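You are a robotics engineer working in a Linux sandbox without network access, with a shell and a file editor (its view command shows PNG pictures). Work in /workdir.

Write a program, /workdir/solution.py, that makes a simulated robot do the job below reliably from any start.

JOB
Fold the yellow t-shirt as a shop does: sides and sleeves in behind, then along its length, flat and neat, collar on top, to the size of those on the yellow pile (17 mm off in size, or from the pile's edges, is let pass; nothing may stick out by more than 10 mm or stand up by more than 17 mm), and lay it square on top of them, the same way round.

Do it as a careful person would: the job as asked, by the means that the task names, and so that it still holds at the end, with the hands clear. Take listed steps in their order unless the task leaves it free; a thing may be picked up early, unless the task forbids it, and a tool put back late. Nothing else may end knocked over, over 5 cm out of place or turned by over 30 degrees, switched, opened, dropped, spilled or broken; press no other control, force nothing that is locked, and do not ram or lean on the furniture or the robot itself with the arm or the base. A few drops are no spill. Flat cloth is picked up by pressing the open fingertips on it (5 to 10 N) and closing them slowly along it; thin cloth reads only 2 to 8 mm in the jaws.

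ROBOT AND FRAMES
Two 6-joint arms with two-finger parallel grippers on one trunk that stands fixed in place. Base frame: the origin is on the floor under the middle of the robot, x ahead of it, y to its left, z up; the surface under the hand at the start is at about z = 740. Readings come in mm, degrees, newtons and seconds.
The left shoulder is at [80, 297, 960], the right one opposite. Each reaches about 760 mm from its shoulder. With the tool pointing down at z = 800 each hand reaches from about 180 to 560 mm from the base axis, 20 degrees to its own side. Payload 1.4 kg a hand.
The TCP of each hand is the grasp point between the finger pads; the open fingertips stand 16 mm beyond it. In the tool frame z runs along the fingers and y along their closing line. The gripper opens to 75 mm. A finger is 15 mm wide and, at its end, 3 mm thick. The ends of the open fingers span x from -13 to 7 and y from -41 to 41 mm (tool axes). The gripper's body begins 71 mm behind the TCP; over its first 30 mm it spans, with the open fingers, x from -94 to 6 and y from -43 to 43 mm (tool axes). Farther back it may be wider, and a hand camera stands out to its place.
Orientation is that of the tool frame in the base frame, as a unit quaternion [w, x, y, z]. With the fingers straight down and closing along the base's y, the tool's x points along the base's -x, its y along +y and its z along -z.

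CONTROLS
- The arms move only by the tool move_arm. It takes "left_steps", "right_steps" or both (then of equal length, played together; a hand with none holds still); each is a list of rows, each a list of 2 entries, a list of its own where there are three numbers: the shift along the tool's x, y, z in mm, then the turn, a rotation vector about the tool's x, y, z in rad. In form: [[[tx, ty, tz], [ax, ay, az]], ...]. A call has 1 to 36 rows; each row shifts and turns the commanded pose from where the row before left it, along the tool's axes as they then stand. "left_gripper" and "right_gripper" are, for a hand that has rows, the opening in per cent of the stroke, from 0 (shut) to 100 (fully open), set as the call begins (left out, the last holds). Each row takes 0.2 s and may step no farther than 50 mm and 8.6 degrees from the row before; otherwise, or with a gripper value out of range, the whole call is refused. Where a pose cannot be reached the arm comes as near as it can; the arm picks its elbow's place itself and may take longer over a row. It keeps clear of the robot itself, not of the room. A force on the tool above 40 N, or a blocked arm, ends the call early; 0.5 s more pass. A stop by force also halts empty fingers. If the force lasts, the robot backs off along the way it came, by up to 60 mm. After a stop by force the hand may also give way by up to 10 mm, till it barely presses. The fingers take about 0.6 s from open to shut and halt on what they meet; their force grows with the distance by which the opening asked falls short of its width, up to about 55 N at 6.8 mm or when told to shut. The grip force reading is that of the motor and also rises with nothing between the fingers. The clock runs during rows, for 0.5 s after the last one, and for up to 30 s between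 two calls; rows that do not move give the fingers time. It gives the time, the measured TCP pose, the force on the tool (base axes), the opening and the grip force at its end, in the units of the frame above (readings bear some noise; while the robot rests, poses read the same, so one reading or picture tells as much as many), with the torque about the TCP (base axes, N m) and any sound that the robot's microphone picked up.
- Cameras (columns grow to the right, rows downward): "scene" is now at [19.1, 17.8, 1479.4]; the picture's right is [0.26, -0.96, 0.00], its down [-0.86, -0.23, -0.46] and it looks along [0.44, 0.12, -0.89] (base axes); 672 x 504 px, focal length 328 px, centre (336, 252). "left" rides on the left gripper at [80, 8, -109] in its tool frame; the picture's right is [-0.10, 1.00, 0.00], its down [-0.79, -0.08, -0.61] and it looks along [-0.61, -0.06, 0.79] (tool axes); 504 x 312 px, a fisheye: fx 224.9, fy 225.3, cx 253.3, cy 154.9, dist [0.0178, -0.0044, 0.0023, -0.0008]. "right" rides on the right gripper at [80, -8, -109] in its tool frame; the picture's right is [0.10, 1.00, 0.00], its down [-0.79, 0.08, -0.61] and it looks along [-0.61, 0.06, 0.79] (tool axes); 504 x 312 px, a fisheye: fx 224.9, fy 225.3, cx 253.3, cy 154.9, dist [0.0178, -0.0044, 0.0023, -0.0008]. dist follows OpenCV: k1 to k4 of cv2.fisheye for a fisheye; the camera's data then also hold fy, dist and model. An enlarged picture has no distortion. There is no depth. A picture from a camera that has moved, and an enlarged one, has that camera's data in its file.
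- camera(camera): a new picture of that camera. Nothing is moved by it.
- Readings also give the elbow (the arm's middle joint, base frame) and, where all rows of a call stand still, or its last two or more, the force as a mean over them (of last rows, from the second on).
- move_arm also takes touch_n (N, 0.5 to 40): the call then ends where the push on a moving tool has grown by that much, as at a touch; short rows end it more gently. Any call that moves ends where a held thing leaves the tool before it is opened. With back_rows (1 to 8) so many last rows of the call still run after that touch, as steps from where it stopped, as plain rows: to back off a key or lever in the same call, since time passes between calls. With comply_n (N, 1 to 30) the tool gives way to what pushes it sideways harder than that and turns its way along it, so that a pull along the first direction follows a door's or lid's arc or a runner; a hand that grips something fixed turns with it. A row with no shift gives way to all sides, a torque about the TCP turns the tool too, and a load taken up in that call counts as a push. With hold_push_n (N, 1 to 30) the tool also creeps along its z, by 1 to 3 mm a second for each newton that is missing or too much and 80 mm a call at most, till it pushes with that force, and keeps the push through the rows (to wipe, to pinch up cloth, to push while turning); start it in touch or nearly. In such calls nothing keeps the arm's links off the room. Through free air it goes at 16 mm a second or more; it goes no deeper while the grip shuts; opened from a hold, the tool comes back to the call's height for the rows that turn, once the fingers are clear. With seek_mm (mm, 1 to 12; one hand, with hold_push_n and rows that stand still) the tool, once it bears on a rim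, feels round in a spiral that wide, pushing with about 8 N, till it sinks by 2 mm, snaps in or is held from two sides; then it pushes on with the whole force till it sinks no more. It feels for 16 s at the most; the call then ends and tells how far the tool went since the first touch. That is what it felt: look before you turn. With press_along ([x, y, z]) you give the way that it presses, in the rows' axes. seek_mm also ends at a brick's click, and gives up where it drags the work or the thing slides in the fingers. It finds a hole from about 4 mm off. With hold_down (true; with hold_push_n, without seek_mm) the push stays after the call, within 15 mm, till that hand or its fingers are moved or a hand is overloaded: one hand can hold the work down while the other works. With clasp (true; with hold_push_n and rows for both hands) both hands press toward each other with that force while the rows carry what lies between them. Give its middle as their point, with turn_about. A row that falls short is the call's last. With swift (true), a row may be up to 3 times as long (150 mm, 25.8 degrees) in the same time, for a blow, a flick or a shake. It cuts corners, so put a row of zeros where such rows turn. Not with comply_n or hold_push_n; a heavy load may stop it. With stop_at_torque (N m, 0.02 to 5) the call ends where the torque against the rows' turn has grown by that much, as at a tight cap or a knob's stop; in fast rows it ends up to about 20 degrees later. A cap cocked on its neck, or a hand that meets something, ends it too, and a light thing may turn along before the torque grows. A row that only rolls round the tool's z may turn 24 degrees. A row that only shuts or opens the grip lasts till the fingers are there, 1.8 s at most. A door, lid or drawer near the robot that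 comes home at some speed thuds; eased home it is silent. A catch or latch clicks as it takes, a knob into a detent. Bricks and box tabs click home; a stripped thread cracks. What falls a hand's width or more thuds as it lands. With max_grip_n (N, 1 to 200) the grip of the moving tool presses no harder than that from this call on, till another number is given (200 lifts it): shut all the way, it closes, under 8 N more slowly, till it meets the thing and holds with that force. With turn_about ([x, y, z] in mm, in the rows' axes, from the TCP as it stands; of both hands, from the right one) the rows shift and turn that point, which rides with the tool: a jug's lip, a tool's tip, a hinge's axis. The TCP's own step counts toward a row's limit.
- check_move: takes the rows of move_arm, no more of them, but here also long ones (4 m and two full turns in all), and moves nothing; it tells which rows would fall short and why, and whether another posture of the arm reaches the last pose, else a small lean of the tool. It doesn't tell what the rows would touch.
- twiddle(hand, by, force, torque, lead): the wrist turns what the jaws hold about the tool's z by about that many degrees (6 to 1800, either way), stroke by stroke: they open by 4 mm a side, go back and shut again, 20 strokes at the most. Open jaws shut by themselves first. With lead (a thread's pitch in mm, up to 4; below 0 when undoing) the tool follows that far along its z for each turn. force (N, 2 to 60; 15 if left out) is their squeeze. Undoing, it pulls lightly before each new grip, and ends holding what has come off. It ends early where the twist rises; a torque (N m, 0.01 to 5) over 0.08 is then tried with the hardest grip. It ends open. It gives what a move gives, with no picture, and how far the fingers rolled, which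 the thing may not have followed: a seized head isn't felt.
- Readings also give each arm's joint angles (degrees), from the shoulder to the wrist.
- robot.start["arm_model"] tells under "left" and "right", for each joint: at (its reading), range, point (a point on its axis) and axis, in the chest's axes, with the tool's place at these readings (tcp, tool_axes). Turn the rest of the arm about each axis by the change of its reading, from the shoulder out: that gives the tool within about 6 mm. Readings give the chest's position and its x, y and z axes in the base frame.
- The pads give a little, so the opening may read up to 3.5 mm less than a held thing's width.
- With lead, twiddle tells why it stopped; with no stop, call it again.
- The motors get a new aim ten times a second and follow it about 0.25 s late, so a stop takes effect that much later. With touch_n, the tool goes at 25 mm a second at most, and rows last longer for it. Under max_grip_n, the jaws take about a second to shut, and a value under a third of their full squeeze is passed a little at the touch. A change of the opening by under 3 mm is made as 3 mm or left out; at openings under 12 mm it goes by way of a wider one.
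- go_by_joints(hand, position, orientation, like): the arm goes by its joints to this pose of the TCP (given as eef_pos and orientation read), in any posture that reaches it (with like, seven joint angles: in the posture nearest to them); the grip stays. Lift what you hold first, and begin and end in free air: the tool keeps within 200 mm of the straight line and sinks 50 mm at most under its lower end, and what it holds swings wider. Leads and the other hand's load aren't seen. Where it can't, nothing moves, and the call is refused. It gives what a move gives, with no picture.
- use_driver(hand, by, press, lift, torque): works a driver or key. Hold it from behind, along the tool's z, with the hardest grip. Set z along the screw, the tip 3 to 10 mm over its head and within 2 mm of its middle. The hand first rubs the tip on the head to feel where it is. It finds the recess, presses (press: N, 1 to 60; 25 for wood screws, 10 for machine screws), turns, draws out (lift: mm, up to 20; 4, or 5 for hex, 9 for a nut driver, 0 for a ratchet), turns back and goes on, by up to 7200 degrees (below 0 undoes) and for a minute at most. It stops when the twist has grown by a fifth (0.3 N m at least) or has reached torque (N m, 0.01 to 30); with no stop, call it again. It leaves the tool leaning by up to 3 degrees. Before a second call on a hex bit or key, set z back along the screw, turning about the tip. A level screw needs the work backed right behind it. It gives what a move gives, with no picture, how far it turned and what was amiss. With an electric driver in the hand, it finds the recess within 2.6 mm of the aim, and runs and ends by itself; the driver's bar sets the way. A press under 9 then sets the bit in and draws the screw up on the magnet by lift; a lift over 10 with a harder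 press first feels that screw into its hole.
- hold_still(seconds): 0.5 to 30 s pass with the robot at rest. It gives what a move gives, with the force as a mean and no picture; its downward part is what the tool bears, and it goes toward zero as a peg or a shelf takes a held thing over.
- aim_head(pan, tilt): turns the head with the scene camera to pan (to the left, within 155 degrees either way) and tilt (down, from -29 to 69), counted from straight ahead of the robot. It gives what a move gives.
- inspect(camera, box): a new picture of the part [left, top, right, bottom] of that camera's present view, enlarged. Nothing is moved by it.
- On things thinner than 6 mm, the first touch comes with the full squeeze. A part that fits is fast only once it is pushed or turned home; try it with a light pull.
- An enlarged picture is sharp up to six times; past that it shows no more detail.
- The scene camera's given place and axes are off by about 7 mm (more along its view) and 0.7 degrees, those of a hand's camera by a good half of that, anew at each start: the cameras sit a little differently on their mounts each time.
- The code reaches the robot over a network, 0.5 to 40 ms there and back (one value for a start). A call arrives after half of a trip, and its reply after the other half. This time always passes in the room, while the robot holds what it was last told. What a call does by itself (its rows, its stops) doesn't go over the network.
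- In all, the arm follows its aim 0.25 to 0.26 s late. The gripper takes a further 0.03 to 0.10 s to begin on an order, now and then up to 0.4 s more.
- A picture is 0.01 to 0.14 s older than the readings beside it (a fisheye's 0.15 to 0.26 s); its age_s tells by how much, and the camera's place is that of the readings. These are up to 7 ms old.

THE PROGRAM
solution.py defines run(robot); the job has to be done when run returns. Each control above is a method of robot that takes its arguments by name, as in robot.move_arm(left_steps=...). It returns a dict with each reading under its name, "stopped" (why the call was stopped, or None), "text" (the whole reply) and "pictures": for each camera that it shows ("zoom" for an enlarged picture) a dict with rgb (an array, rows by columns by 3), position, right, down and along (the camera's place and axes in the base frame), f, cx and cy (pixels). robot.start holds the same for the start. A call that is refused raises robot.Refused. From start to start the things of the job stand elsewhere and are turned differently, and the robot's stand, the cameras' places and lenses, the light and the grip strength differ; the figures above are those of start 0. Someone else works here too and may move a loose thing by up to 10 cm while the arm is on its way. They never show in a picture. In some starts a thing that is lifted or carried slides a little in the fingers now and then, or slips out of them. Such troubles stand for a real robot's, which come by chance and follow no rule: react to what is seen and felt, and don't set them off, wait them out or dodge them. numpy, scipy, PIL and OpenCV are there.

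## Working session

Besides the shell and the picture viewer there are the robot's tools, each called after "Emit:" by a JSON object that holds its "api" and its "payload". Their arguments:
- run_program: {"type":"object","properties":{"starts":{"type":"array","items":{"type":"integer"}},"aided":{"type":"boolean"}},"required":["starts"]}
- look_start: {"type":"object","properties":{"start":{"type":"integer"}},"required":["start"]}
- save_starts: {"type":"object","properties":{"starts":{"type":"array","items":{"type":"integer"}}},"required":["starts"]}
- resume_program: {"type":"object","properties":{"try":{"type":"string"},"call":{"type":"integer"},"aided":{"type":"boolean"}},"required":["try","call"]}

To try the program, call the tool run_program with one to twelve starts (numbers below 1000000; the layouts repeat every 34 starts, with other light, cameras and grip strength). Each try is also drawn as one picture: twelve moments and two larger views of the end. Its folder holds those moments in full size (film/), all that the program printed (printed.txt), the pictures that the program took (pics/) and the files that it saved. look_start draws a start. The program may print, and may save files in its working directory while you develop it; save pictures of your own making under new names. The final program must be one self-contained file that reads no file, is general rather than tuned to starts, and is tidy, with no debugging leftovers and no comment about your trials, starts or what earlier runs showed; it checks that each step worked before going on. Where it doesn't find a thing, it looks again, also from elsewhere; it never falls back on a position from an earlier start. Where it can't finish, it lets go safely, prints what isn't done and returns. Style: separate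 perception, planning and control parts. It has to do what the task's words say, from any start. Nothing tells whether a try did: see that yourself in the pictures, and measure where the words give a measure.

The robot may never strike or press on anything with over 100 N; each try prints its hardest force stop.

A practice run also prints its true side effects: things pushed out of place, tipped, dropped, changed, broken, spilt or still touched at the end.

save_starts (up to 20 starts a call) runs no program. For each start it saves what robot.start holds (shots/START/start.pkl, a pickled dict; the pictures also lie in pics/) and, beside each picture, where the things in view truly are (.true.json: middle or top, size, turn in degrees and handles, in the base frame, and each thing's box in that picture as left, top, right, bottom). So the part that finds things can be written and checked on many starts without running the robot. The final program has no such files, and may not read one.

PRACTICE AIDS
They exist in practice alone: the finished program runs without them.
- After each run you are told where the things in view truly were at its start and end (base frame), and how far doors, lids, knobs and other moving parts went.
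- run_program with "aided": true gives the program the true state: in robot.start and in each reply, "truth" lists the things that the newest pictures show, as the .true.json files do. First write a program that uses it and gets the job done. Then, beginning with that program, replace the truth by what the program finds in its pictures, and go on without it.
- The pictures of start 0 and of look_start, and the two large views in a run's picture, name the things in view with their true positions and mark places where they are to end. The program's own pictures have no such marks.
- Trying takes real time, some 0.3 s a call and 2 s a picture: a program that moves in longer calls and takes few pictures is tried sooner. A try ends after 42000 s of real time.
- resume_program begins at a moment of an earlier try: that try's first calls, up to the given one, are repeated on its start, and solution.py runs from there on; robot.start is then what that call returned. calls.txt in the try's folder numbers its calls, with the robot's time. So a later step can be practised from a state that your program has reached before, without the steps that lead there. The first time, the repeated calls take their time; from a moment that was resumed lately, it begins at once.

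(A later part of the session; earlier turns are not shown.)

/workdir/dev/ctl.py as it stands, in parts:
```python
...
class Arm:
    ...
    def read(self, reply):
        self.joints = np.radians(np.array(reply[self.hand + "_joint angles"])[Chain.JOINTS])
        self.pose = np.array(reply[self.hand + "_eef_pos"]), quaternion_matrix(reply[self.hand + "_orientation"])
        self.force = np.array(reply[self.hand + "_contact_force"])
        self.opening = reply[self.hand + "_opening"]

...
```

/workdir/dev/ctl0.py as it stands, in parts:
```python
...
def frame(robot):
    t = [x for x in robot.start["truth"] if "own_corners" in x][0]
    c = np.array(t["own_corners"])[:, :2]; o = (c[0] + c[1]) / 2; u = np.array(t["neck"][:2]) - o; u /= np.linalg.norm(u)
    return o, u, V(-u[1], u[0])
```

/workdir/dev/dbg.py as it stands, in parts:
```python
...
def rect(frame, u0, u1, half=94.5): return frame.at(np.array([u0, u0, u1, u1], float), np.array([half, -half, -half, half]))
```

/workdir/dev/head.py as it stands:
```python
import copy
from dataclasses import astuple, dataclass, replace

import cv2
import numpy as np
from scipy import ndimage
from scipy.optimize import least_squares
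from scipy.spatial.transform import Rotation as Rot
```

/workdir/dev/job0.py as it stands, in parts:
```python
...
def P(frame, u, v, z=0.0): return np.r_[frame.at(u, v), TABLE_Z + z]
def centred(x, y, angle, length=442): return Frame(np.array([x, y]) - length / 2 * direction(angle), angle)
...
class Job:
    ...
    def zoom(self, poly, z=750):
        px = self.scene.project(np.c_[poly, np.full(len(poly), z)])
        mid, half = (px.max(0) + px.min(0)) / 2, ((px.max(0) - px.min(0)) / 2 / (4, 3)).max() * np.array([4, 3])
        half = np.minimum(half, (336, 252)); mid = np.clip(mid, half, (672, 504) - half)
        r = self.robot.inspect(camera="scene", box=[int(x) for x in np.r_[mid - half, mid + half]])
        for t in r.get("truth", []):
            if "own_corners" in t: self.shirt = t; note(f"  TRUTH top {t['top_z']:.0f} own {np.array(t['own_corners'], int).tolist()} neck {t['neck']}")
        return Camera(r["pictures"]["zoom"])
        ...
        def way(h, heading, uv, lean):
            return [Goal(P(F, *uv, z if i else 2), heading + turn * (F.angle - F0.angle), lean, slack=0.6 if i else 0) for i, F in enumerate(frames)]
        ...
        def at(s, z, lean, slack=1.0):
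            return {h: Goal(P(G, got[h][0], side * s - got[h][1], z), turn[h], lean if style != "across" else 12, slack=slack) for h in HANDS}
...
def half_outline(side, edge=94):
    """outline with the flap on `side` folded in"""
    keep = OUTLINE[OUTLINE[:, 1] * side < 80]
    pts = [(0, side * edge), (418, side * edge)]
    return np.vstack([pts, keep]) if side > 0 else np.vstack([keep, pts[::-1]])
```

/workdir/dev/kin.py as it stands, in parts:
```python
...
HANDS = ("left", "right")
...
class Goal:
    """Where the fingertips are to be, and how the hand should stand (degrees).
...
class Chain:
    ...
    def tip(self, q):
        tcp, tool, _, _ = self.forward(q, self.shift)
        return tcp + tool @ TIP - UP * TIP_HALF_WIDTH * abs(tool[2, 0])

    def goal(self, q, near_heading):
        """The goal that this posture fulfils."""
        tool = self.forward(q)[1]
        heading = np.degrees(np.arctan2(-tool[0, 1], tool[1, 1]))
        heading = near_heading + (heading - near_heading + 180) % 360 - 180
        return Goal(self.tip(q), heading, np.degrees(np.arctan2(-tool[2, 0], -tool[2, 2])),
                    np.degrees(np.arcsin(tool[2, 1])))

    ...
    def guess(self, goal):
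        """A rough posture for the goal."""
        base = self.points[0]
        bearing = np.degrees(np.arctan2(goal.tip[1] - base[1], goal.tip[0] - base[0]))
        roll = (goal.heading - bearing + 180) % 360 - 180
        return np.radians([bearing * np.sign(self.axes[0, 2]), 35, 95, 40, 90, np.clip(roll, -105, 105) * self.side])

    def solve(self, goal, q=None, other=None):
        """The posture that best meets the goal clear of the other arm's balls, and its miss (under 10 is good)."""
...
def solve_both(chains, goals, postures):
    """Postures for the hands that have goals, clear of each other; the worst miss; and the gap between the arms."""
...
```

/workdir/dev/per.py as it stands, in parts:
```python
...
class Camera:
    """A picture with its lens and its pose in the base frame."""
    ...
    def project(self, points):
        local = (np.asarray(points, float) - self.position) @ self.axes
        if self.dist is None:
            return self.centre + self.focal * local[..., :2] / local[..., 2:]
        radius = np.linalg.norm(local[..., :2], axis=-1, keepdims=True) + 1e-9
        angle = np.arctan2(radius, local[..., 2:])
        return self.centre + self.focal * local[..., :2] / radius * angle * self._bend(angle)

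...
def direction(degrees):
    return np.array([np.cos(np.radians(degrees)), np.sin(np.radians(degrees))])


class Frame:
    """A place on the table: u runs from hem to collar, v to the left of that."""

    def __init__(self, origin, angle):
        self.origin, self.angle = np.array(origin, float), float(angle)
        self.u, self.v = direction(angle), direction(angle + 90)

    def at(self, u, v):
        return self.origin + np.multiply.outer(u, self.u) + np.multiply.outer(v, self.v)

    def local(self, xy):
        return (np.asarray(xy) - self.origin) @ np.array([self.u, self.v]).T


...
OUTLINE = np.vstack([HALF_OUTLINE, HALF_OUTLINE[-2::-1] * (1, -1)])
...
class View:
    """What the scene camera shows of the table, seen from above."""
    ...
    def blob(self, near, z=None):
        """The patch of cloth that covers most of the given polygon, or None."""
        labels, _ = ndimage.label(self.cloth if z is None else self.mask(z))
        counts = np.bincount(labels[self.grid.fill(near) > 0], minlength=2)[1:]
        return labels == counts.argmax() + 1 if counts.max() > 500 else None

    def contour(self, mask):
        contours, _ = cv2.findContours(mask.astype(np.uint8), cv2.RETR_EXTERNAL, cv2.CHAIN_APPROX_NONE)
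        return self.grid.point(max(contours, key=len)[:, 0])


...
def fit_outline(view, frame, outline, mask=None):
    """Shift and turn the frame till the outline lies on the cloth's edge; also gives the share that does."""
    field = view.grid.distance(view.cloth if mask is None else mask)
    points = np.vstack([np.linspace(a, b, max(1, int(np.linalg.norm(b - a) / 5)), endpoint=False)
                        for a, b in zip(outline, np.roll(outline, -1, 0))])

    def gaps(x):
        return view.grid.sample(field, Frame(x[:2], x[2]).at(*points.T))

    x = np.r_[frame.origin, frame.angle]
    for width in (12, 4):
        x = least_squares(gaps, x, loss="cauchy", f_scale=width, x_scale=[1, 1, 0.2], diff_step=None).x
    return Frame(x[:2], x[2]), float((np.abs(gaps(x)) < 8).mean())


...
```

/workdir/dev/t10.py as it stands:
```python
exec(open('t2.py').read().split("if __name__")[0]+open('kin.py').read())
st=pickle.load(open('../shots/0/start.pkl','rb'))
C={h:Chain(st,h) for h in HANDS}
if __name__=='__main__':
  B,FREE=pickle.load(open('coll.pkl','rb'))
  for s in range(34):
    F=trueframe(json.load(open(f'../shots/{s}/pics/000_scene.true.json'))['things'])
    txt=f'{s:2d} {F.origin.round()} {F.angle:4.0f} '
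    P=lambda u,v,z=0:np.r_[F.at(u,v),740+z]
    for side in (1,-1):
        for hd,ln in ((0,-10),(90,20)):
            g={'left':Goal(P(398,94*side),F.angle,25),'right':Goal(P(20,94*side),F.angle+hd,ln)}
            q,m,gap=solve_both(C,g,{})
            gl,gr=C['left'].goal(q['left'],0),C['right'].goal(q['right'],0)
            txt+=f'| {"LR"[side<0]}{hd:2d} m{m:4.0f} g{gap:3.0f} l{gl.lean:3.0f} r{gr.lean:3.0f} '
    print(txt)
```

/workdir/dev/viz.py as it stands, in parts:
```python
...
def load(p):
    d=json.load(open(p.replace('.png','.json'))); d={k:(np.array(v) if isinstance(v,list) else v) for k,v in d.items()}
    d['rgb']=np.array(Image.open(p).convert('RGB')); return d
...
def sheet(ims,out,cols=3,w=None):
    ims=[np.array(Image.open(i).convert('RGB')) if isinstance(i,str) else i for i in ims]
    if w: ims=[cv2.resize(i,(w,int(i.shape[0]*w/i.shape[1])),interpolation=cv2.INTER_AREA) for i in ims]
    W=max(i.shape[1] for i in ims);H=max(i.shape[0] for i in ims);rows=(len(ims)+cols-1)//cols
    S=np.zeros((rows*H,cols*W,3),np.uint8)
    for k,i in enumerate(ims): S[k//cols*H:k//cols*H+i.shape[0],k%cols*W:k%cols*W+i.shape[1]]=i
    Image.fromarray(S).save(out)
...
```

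View /tmp/a.png

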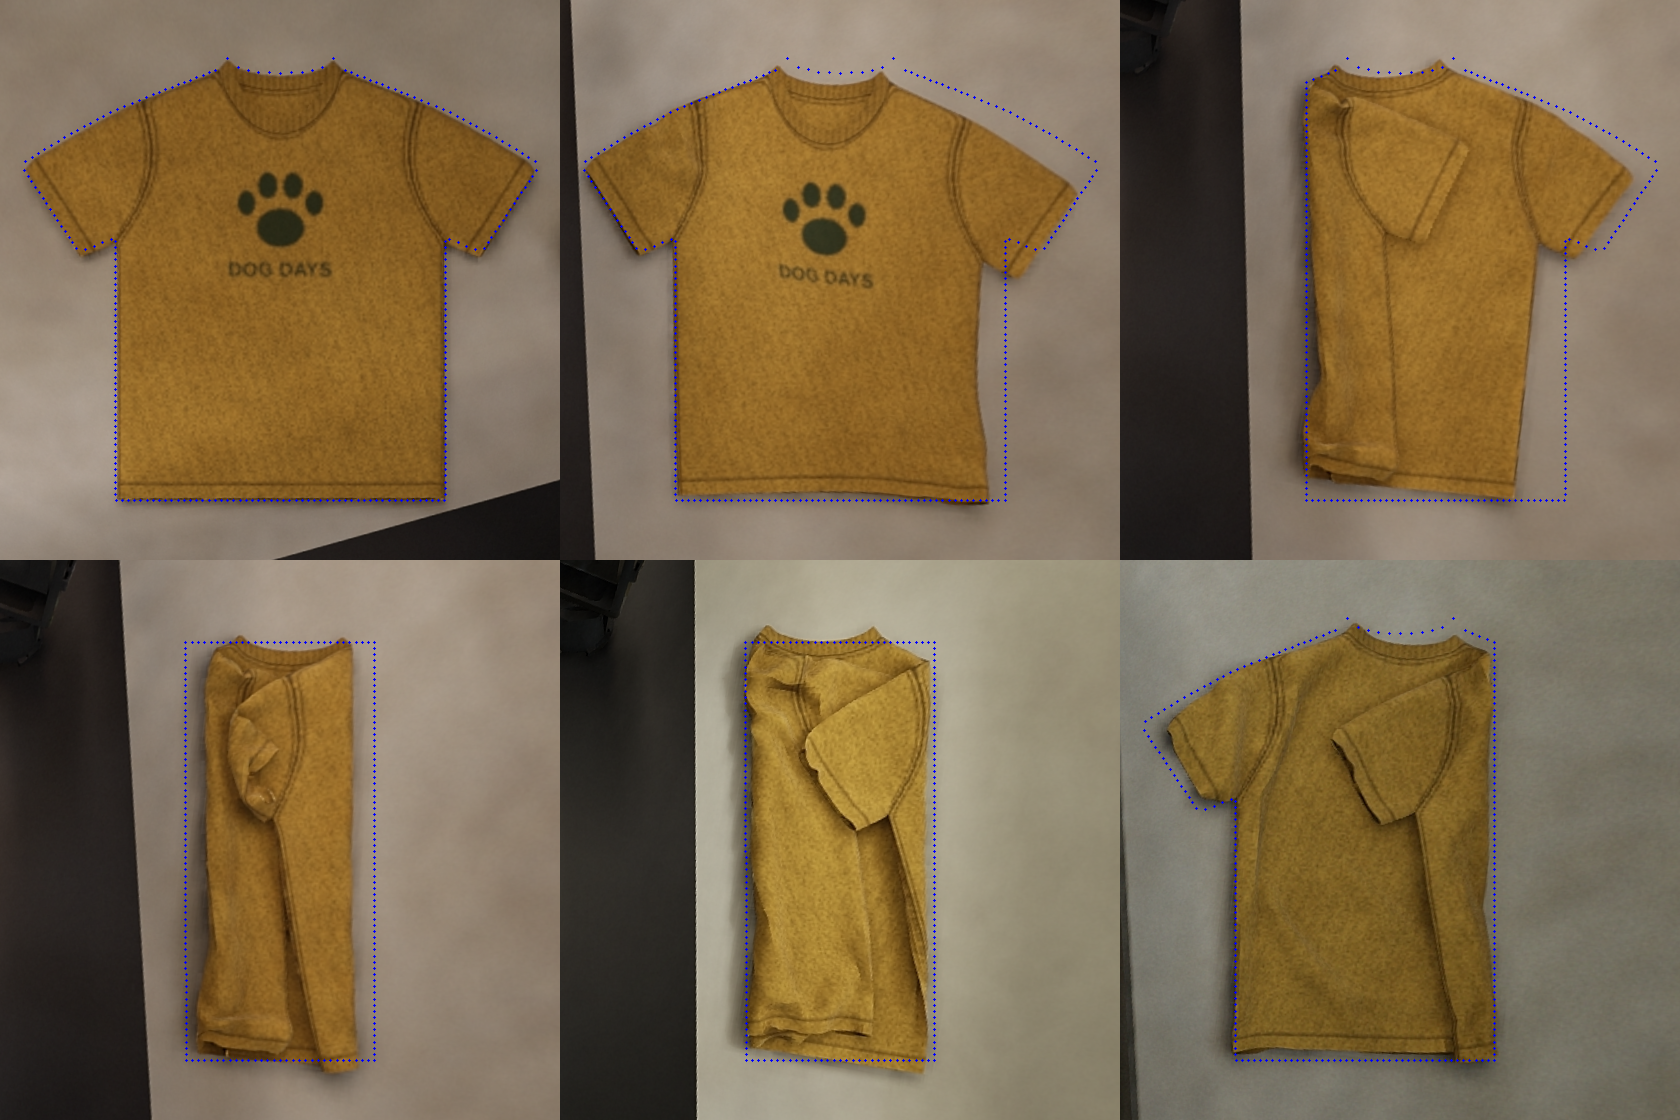

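```bash
cd /workdir/dev
cat > t11.py <<'E'
exec(open('t10.py').read().split("if __name__=='__main__':\n  B")[0])
import itertools
def cen(x,y,a): return Frame(np.array([x,y])-215*direction(a),a)
for th,cx,cy in ((-72,450,90),(-60,450,90),(-50,440,80),(-60,420,60),(-85,440,70)):
    F=cen(cx,cy,th); P=lambda u,v,z=0:np.r_[F.at(u,v),740+z]; print(th,cx,cy)
    res=[]
    for hl,hr in itertools.product((0,25,45,90),(180,155,135,90)):
        q={};o=[]
        for u,z,sl in ((395,3,0),(300,130,.6),(200,170,.6),(100,120,.6),(5,25,.6)):
            g={'left':Goal(P(u,72,z),th+hl,25,slack=sl),'right':Goal(P(u,-72,z),th+hr,20,slack=sl)}
            q,m,gap=solve_both(C,g,q); o.append((m,gap))
            if u==395: ln=[C[h].goal(q[h],0).lean for h in HANDS]
        o=np.array(o); res.append((o[:,0].max(),hl,hr,o[:,0].round(),o[:,1].round(),np.round(ln)))
    for r in sorted(res,key=lambda r:r[0])[:5]: print('   ',*r[1:])
E
python3 t11.py
```

```text
-72 450 90
    0 90 [19.  1.  1.  1.  3.] [38. 38. 38. 38. 38.] [44. 21.]
    25 155 [21.  1.  0.  0.  1.] [34. 38. 37. 38. 39.] [34. 34.]
    0 180 [29.  0.  0.  0.  1.] [34. 38. 38. 39. 42.] [40. 13.]
    0 155 [31.  4.  2.  2.  1.] [31. 38. 38. 38. 38.] [37. 26.]
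    25 180 [60.  2.  1.  1.  1.] [37. 38. 38. 35. 36.] [37. 41.]
-60 450 90
    0 90 [3. 1. 0. 0. 5.] [38. 38. 38. 38. 38.] [44. 23.]
    0 180 [17.  1.  0.  0.  0.] [33. 38. 38. 38. 38.] [46. 23.]
    25 155 [20.  2.  1.  1.  1.] [34. 38. 38. 40. 38.] [34. 34.]
    0 155 [31.  4.  3.  3.  3.] [31. 38. 38. 38. 38.] [36. 26.]
    25 90 [34.  0.  0.  0.  5.] [38. 38. 42. 42. 38.] [38. 25.]
-50 440 80
    0 90 [2. 1. 1. 1. 8.] [38. 38. 38. 38. 38.] [43. 24.]
    25 90 [15.  0.  0.  1.  7.] [38. 37. 35. 36. 38.] [36. 25.]
    25 155 [15.  2.  1.  1.  1.] [35. 38. 38. 38. 38.] [33. 35.]
    0 155 [28. 13.  4.  3.  3.] [32. 38. 38. 38. 38.] [34. 27.]
    0 180 [38.  2.  0.  1.  0.] [34. 38. 38. 38. 38.] [43. 21.]
-60 420 60
    0 180 [14.  1.  0.  0.  0.] [34. 38. 38. 38. 38.] [46. 25.]
    0 90 [21.  1.  0.  1. 13.] [38. 38. 38. 38. 38.] [43. 23.]
    0 155 [25. 11.  4.  3.  3.] [32. 38. 38. 38. 38.] [33. 27.]
    25 90 [66.  0.  0.  1. 12.] [38. 38. 40. 44. 37.] [36. 24.]
    0 135 [78.  1.  2.  3.  3.] [35. 38. 38. 38. 38.] [34. 46.]
-85 440 70
    0 180 [1. 0. 0. 1. 2.] [34. 38. 38. 38. 41.] [42. 18.]
    0 155 [29.  4.  3.  2.  1.] [31. 38. 38. 38. 38.] [37. 25.]
    25 155 [44.  1.  1.  1.  1.] [36. 36. 38. 38. 40.] [32. 36.]
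    25 180 [45.  2.  1.  1.  2.] [35. 38. 38. 38. 36.] [41. 35.]
    0 90 [53.  1.  1.  1.  3.] [38. 38. 38. 38. 48.] [44. 20.]
```

```bash
cd /workdir/dev; sed -i 's/^from scipy.optimize import least_squares/from scipy.optimize import least_squares\nfrom scipy.spatial import cKDTree/' head.py; cat >> per.py <<'E'


def along_outline(outline, spacing):
    return np.vstack([np.linspace(a, b, max(1, int(np.linalg.norm(b - a) / spacing)), endpoint=False)
                      for a, b in zip(outline, np.roll(outline, -1, 0))])


def outward_normals(ring, reach):
    tangent = np.roll(ring, -reach, 0) - np.roll(ring, reach, 0)
    area = (ring[:, 0] * np.roll(ring[:, 1], -1) - ring[:, 1] * np.roll(ring[:, 0], -1)).sum()
    return np.sign(area) * tangent[:, ::-1] * (1, -1) / (np.linalg.norm(tangent, axis=1, keepdims=True) + 1e-9)


class Shape:
    """An outline bent smoothly onto the cloth's edge: tells where each point of the pattern has got to."""

    KNOTS = np.array([(u, v) for u in (0, 110, 220, 330, 440) for v in (-260, -130, 0, 130, 260)], float)
    FREEDOM = np.r_[40, 25, 25, [9] * len(KNOTS)]

    def __init__(self, edge, frame, outline):
        self.start, self.weights = frame, np.zeros((len(self.FREEDOM), 2))
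        points, edge = along_outline(outline, 5), frame.local(edge)
        edge_normals, basis = outward_normals(edge, 4)[::3], self._basis(points)
        edge = edge[::3]
        for width in (30, 30, 20, 20, 14, 10, 10, 7, 7, 5, 5, 4, 4):
            bent = points + basis @ self.weights
            normals = outward_normals(bent, 1)
            ours, theirs = np.c_[bent, width * normals], np.c_[edge, width * edge_normals]
            i = np.r_[np.arange(len(bent)), cKDTree(ours).query(theirs)[1]]
            j = np.r_[cKDTree(theirs).query(ours)[1], np.arange(len(edge))]
            gaps = np.linalg.norm(edge[j] - bent[i], axis=1)
            trust = 1 / (1 + (gaps / width) ** 2) / width
            ways = np.vstack([normals[i], 0.15 * normals[i, ::-1] * (1, -1)]) * np.tile(trust, 2)[:, None]
            rows = (np.tile(basis[i], (2, 1))[:, :, None] * ways[:, None]).reshape(len(ways), -1)
            wanted = (np.tile(edge[j] - points[i], (2, 1)) * ways).sum(1)
            self.weights = np.linalg.solve(rows.T @ rows + 4 * np.eye(rows.shape[1]), rows.T @ wanted).reshape(-1, 2)
        self.share = float((gaps < 8).mean())
        self.strain = float(np.abs(self.weights[1:]).max())
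        middle = self.at(np.array([0.0, 430.0]), np.zeros(2))
        self.frame = Frame(middle[0], frame.angle + bearing(np.diff(frame.local(middle), axis=0)[0]))

    def _basis(self, points):
        bumps = np.exp(-((points[..., None, :] - self.KNOTS) ** 2).sum(-1) / (2 * 110 ** 2))
        return np.concatenate([np.ones_like(points[..., :1]), (points - (220, 0)) / 200, bumps], -1) * self.FREEDOM

    def at(self, u, v):
        points = np.stack([u, v], -1).astype(float)
        return self.start.at(*(points + self._basis(points) @ self.weights).T)
E
python3 - <<'E'
s=open('per.py').read()
s=s.replace('''class Frame:''','''def bearing(way):
    return float(np.degrees(np.arctan2(way[1], way[0])))


class Frame:''')
s=s.replace('''    points = np.vstack([np.linspace(a, b, max(1, int(np.linalg.norm(b - a) / 5)), endpoint=False)
                        for a, b in zip(outline, np.roll(outline, -1, 0))])
''','''    points = along_outline(outline, 5)
''')
open('per.py','w').write(s)
s=open('kin.py').read()
s=s.replace('''        bearing = np.degrees(np.arctan2(goal.tip[1] - base[1], goal.tip[0] - base[0]))
        roll = (goal.heading - bearing + 180) % 360 - 180
        return np.radians([bearing *''','''        toward = bearing(goal.tip - base)
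        roll = (goal.heading - toward + 180) % 360 - 180
        return np.radians([toward *''')
open('kin.py','w').write(s)
E
cat > t12.py <<'E'
exec(open('t2.py').read().split("if __name__")[0]+open('kin.py').read()+open('job0.py').read())
import glob,time
ims=[]
for s in (0,61,162,256,342,190,115,404):
    fs=sorted(glob.glob(f'../runs/010_start{s}/pics/*zoom.png')); side=[1,1,-1,-1][s//34%4]
    for f,F,out in ((fs[1],centred(470 if side>0 else 450,140,90),OUTLINE),(fs[3],Frame(((585 if side>0 else 270)-side*94,130-221),90),half_outline(-side))):
        V=View([Camera(load(f))]); mask=V.blob(rect(F,0,400)) if 0 else V.blob(F.at(np.array([0,0,400,400.]),np.array([90,-90,-90,90.])))
        t=time.time(); S=Shape(V.contour(mask),F,out); t=time.time()-t
        U,W=np.meshgrid(np.arange(490,-50,-1.3),np.arange(280,-280,-1.3),indexing='ij'); px=V.cameras[0].project(np.dstack([F.at(U,W),np.full(U.shape,742)])).astype(np.float32)
        im=cv2.remap(V.cameras[0].rgb,px[...,0],px[...,1],1)
        def dot(p,c,r):
            l=F.local(p); cv2.circle(im,(int((280-l[1])/1.3),int((490-l[0])/1.3)),r,c,-1)
        for p in S.at(*along_outline(out,9).T): dot(p,(0,0,255),1)
        for p in S.at(*np.array([(0,164.5*side),(442,53),(442,-53),(295,230*side),(395,94),(395,-94),(28,-84),(28,84),(273,0)]).T): dot(p,(255,0,0),3)
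        cv2.putText(im,f'{s} {S.share:.2f} {S.strain:.1f} {t:.2f}s',(3,14),0,.5,(255,255,255),2); ims.append(im)
sheet(ims,'/tmp/a.png',4)
E
python3 t12.py
```

```text
(no output)
```

View /tmp/a.png

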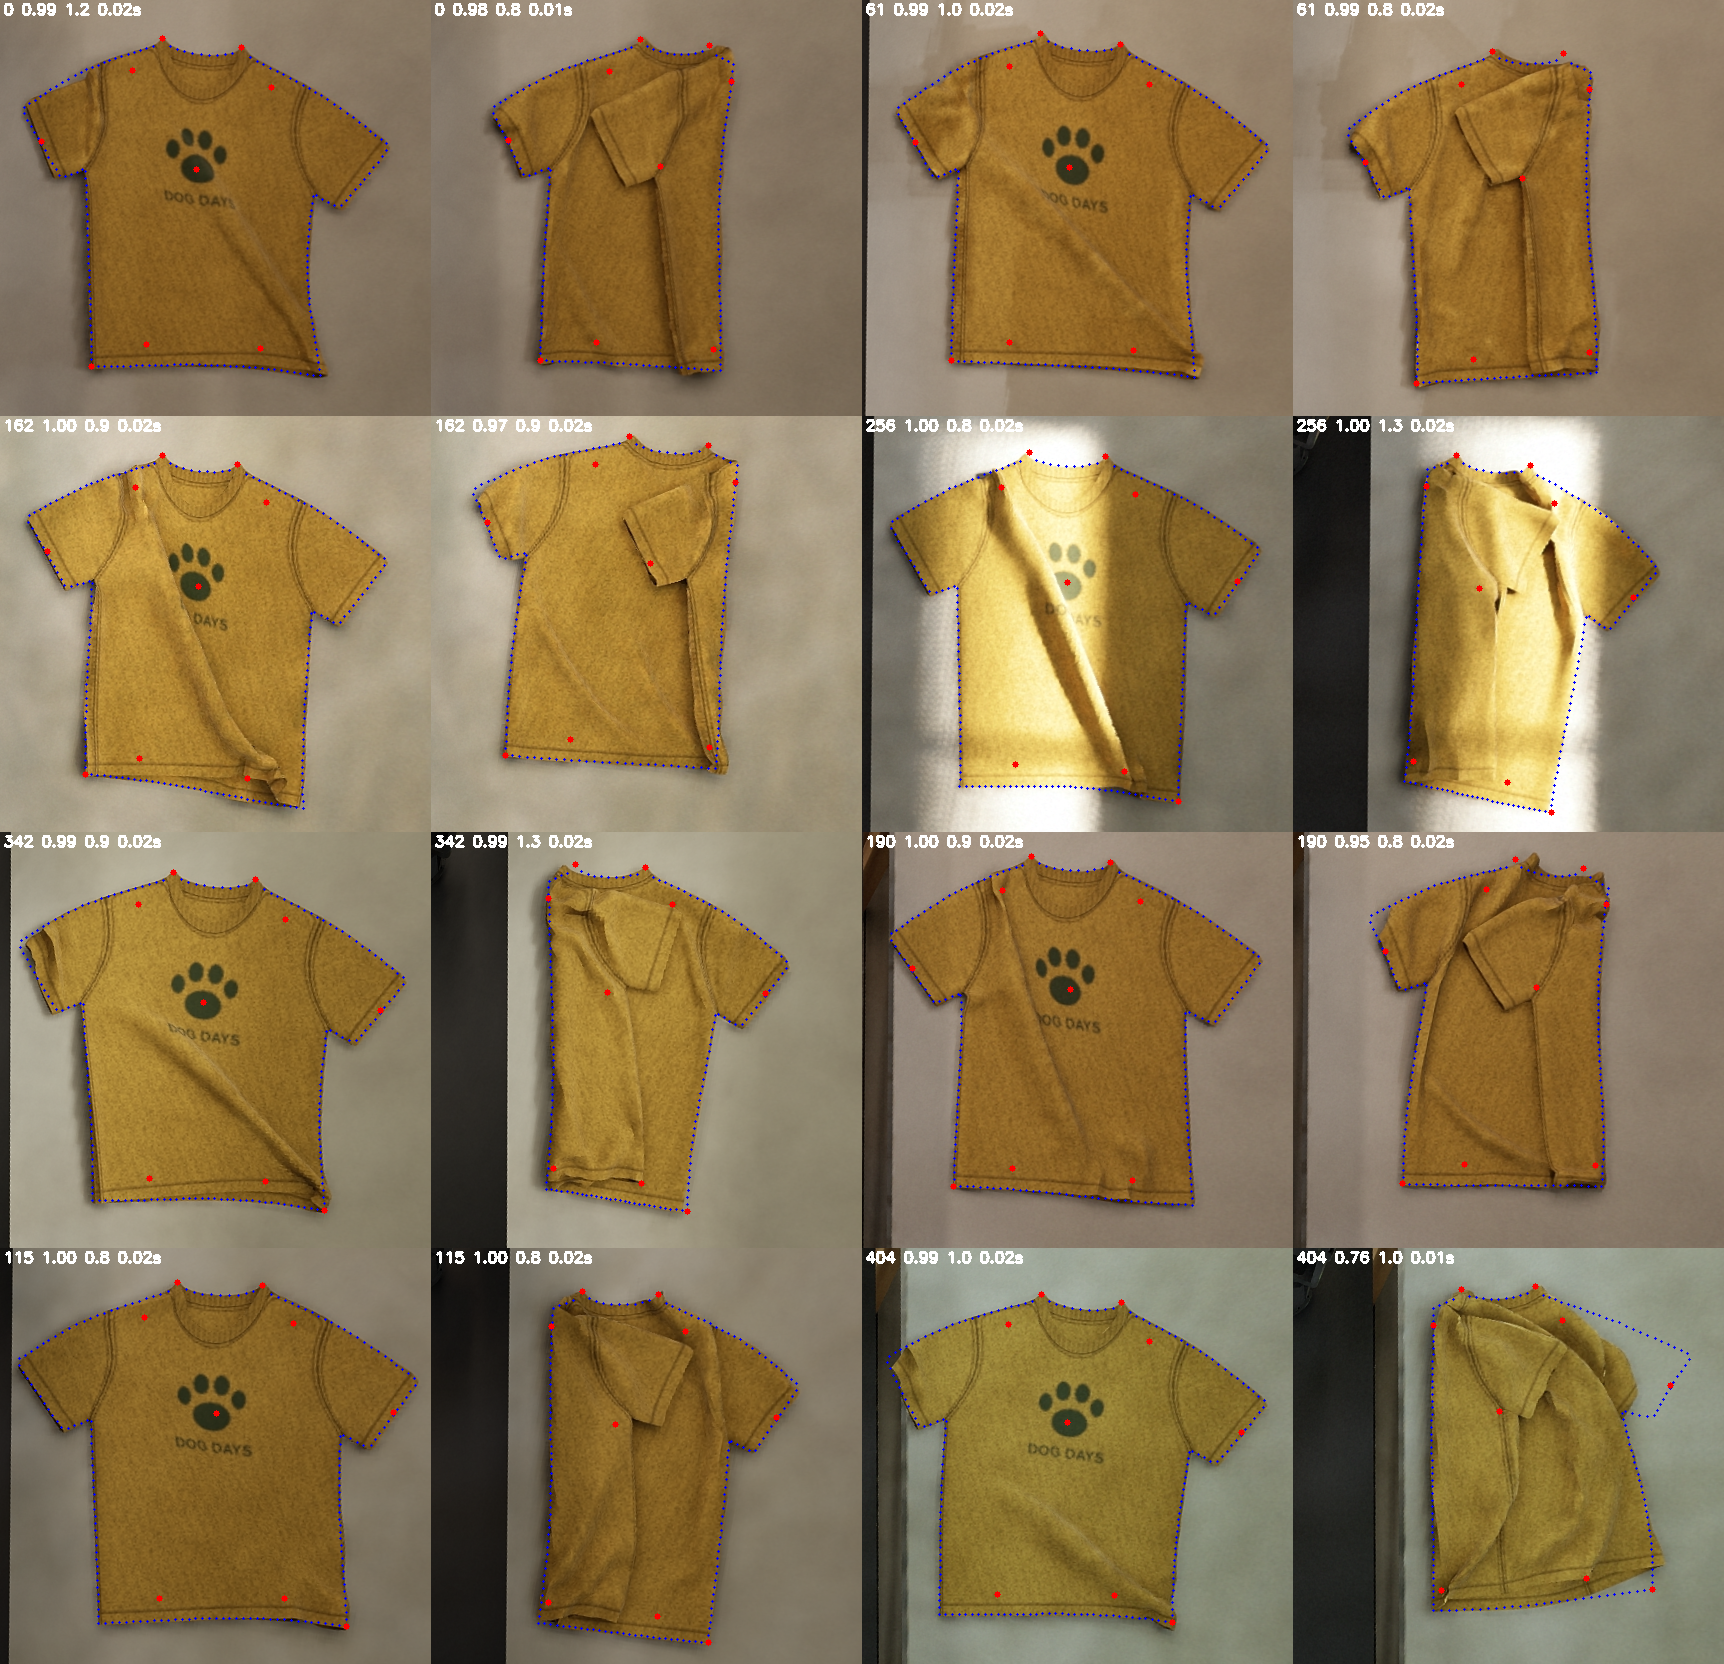

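```bash
cd /workdir; ls dev; wc -l dev/*.py
```

```text
base.py
coll.pkl
ctl.py
ctl0.py
dbg.py
fake.py
fit1.py
fit2.py
fit3.py
fit4.py
fit5.py
fit6.py
fit7.py
fit8.py
fit9.py
head.py
job0.py
kin.py
kin0.py
mk.sh
p2.py
p3.py
p4.py
p5.py
p6.py
p7.py
per.py
probe1.py
reach.py
t1.py
t10.py
t11.py
t12.py
t2.py
t3.py
t4.py
t5.py
t6.py
t7.py
t8.py
t9.py
tops.py
viz.py
    49 dev/base.py
   267 dev/ctl.py
    78 dev/ctl0.py
    24 dev/dbg.py
    43 dev/fake.py
    25 dev/fit1.py
    26 dev/fit2.py
    22 dev/fit3.py
    14 dev/fit4.py
    21 dev/fit5.py
    30 dev/fit6.py
    23 dev/fit7.py
    18 dev/fit8.py
    22 dev/fit9.py
     9 dev/head.py
   124 dev/job0.py
   185 dev/kin.py
   143 dev/kin0.py
    21 dev/p2.py
    22 dev/p3.py
    23 dev/p4.py
   137 dev/p5.py
    41 dev/p6.py
    26 dev/p7.py
   358 dev/per.py
    20 dev/probe1.py
    17 dev/reach.py
    19 dev/t1.py
    16 dev/t10.py
    14 dev/t11.py
    16 dev/t12.py
    21 dev/t2.py
    19 dev/t3.py
    22 dev/t4.py
     8 dev/t5.py
    10 dev/t6.py
    26 dev/t7.py
     6 dev/t8.py
    11 dev/t9.py
    15 dev/tops.py
    54 dev/viz.py
  2045 total
```

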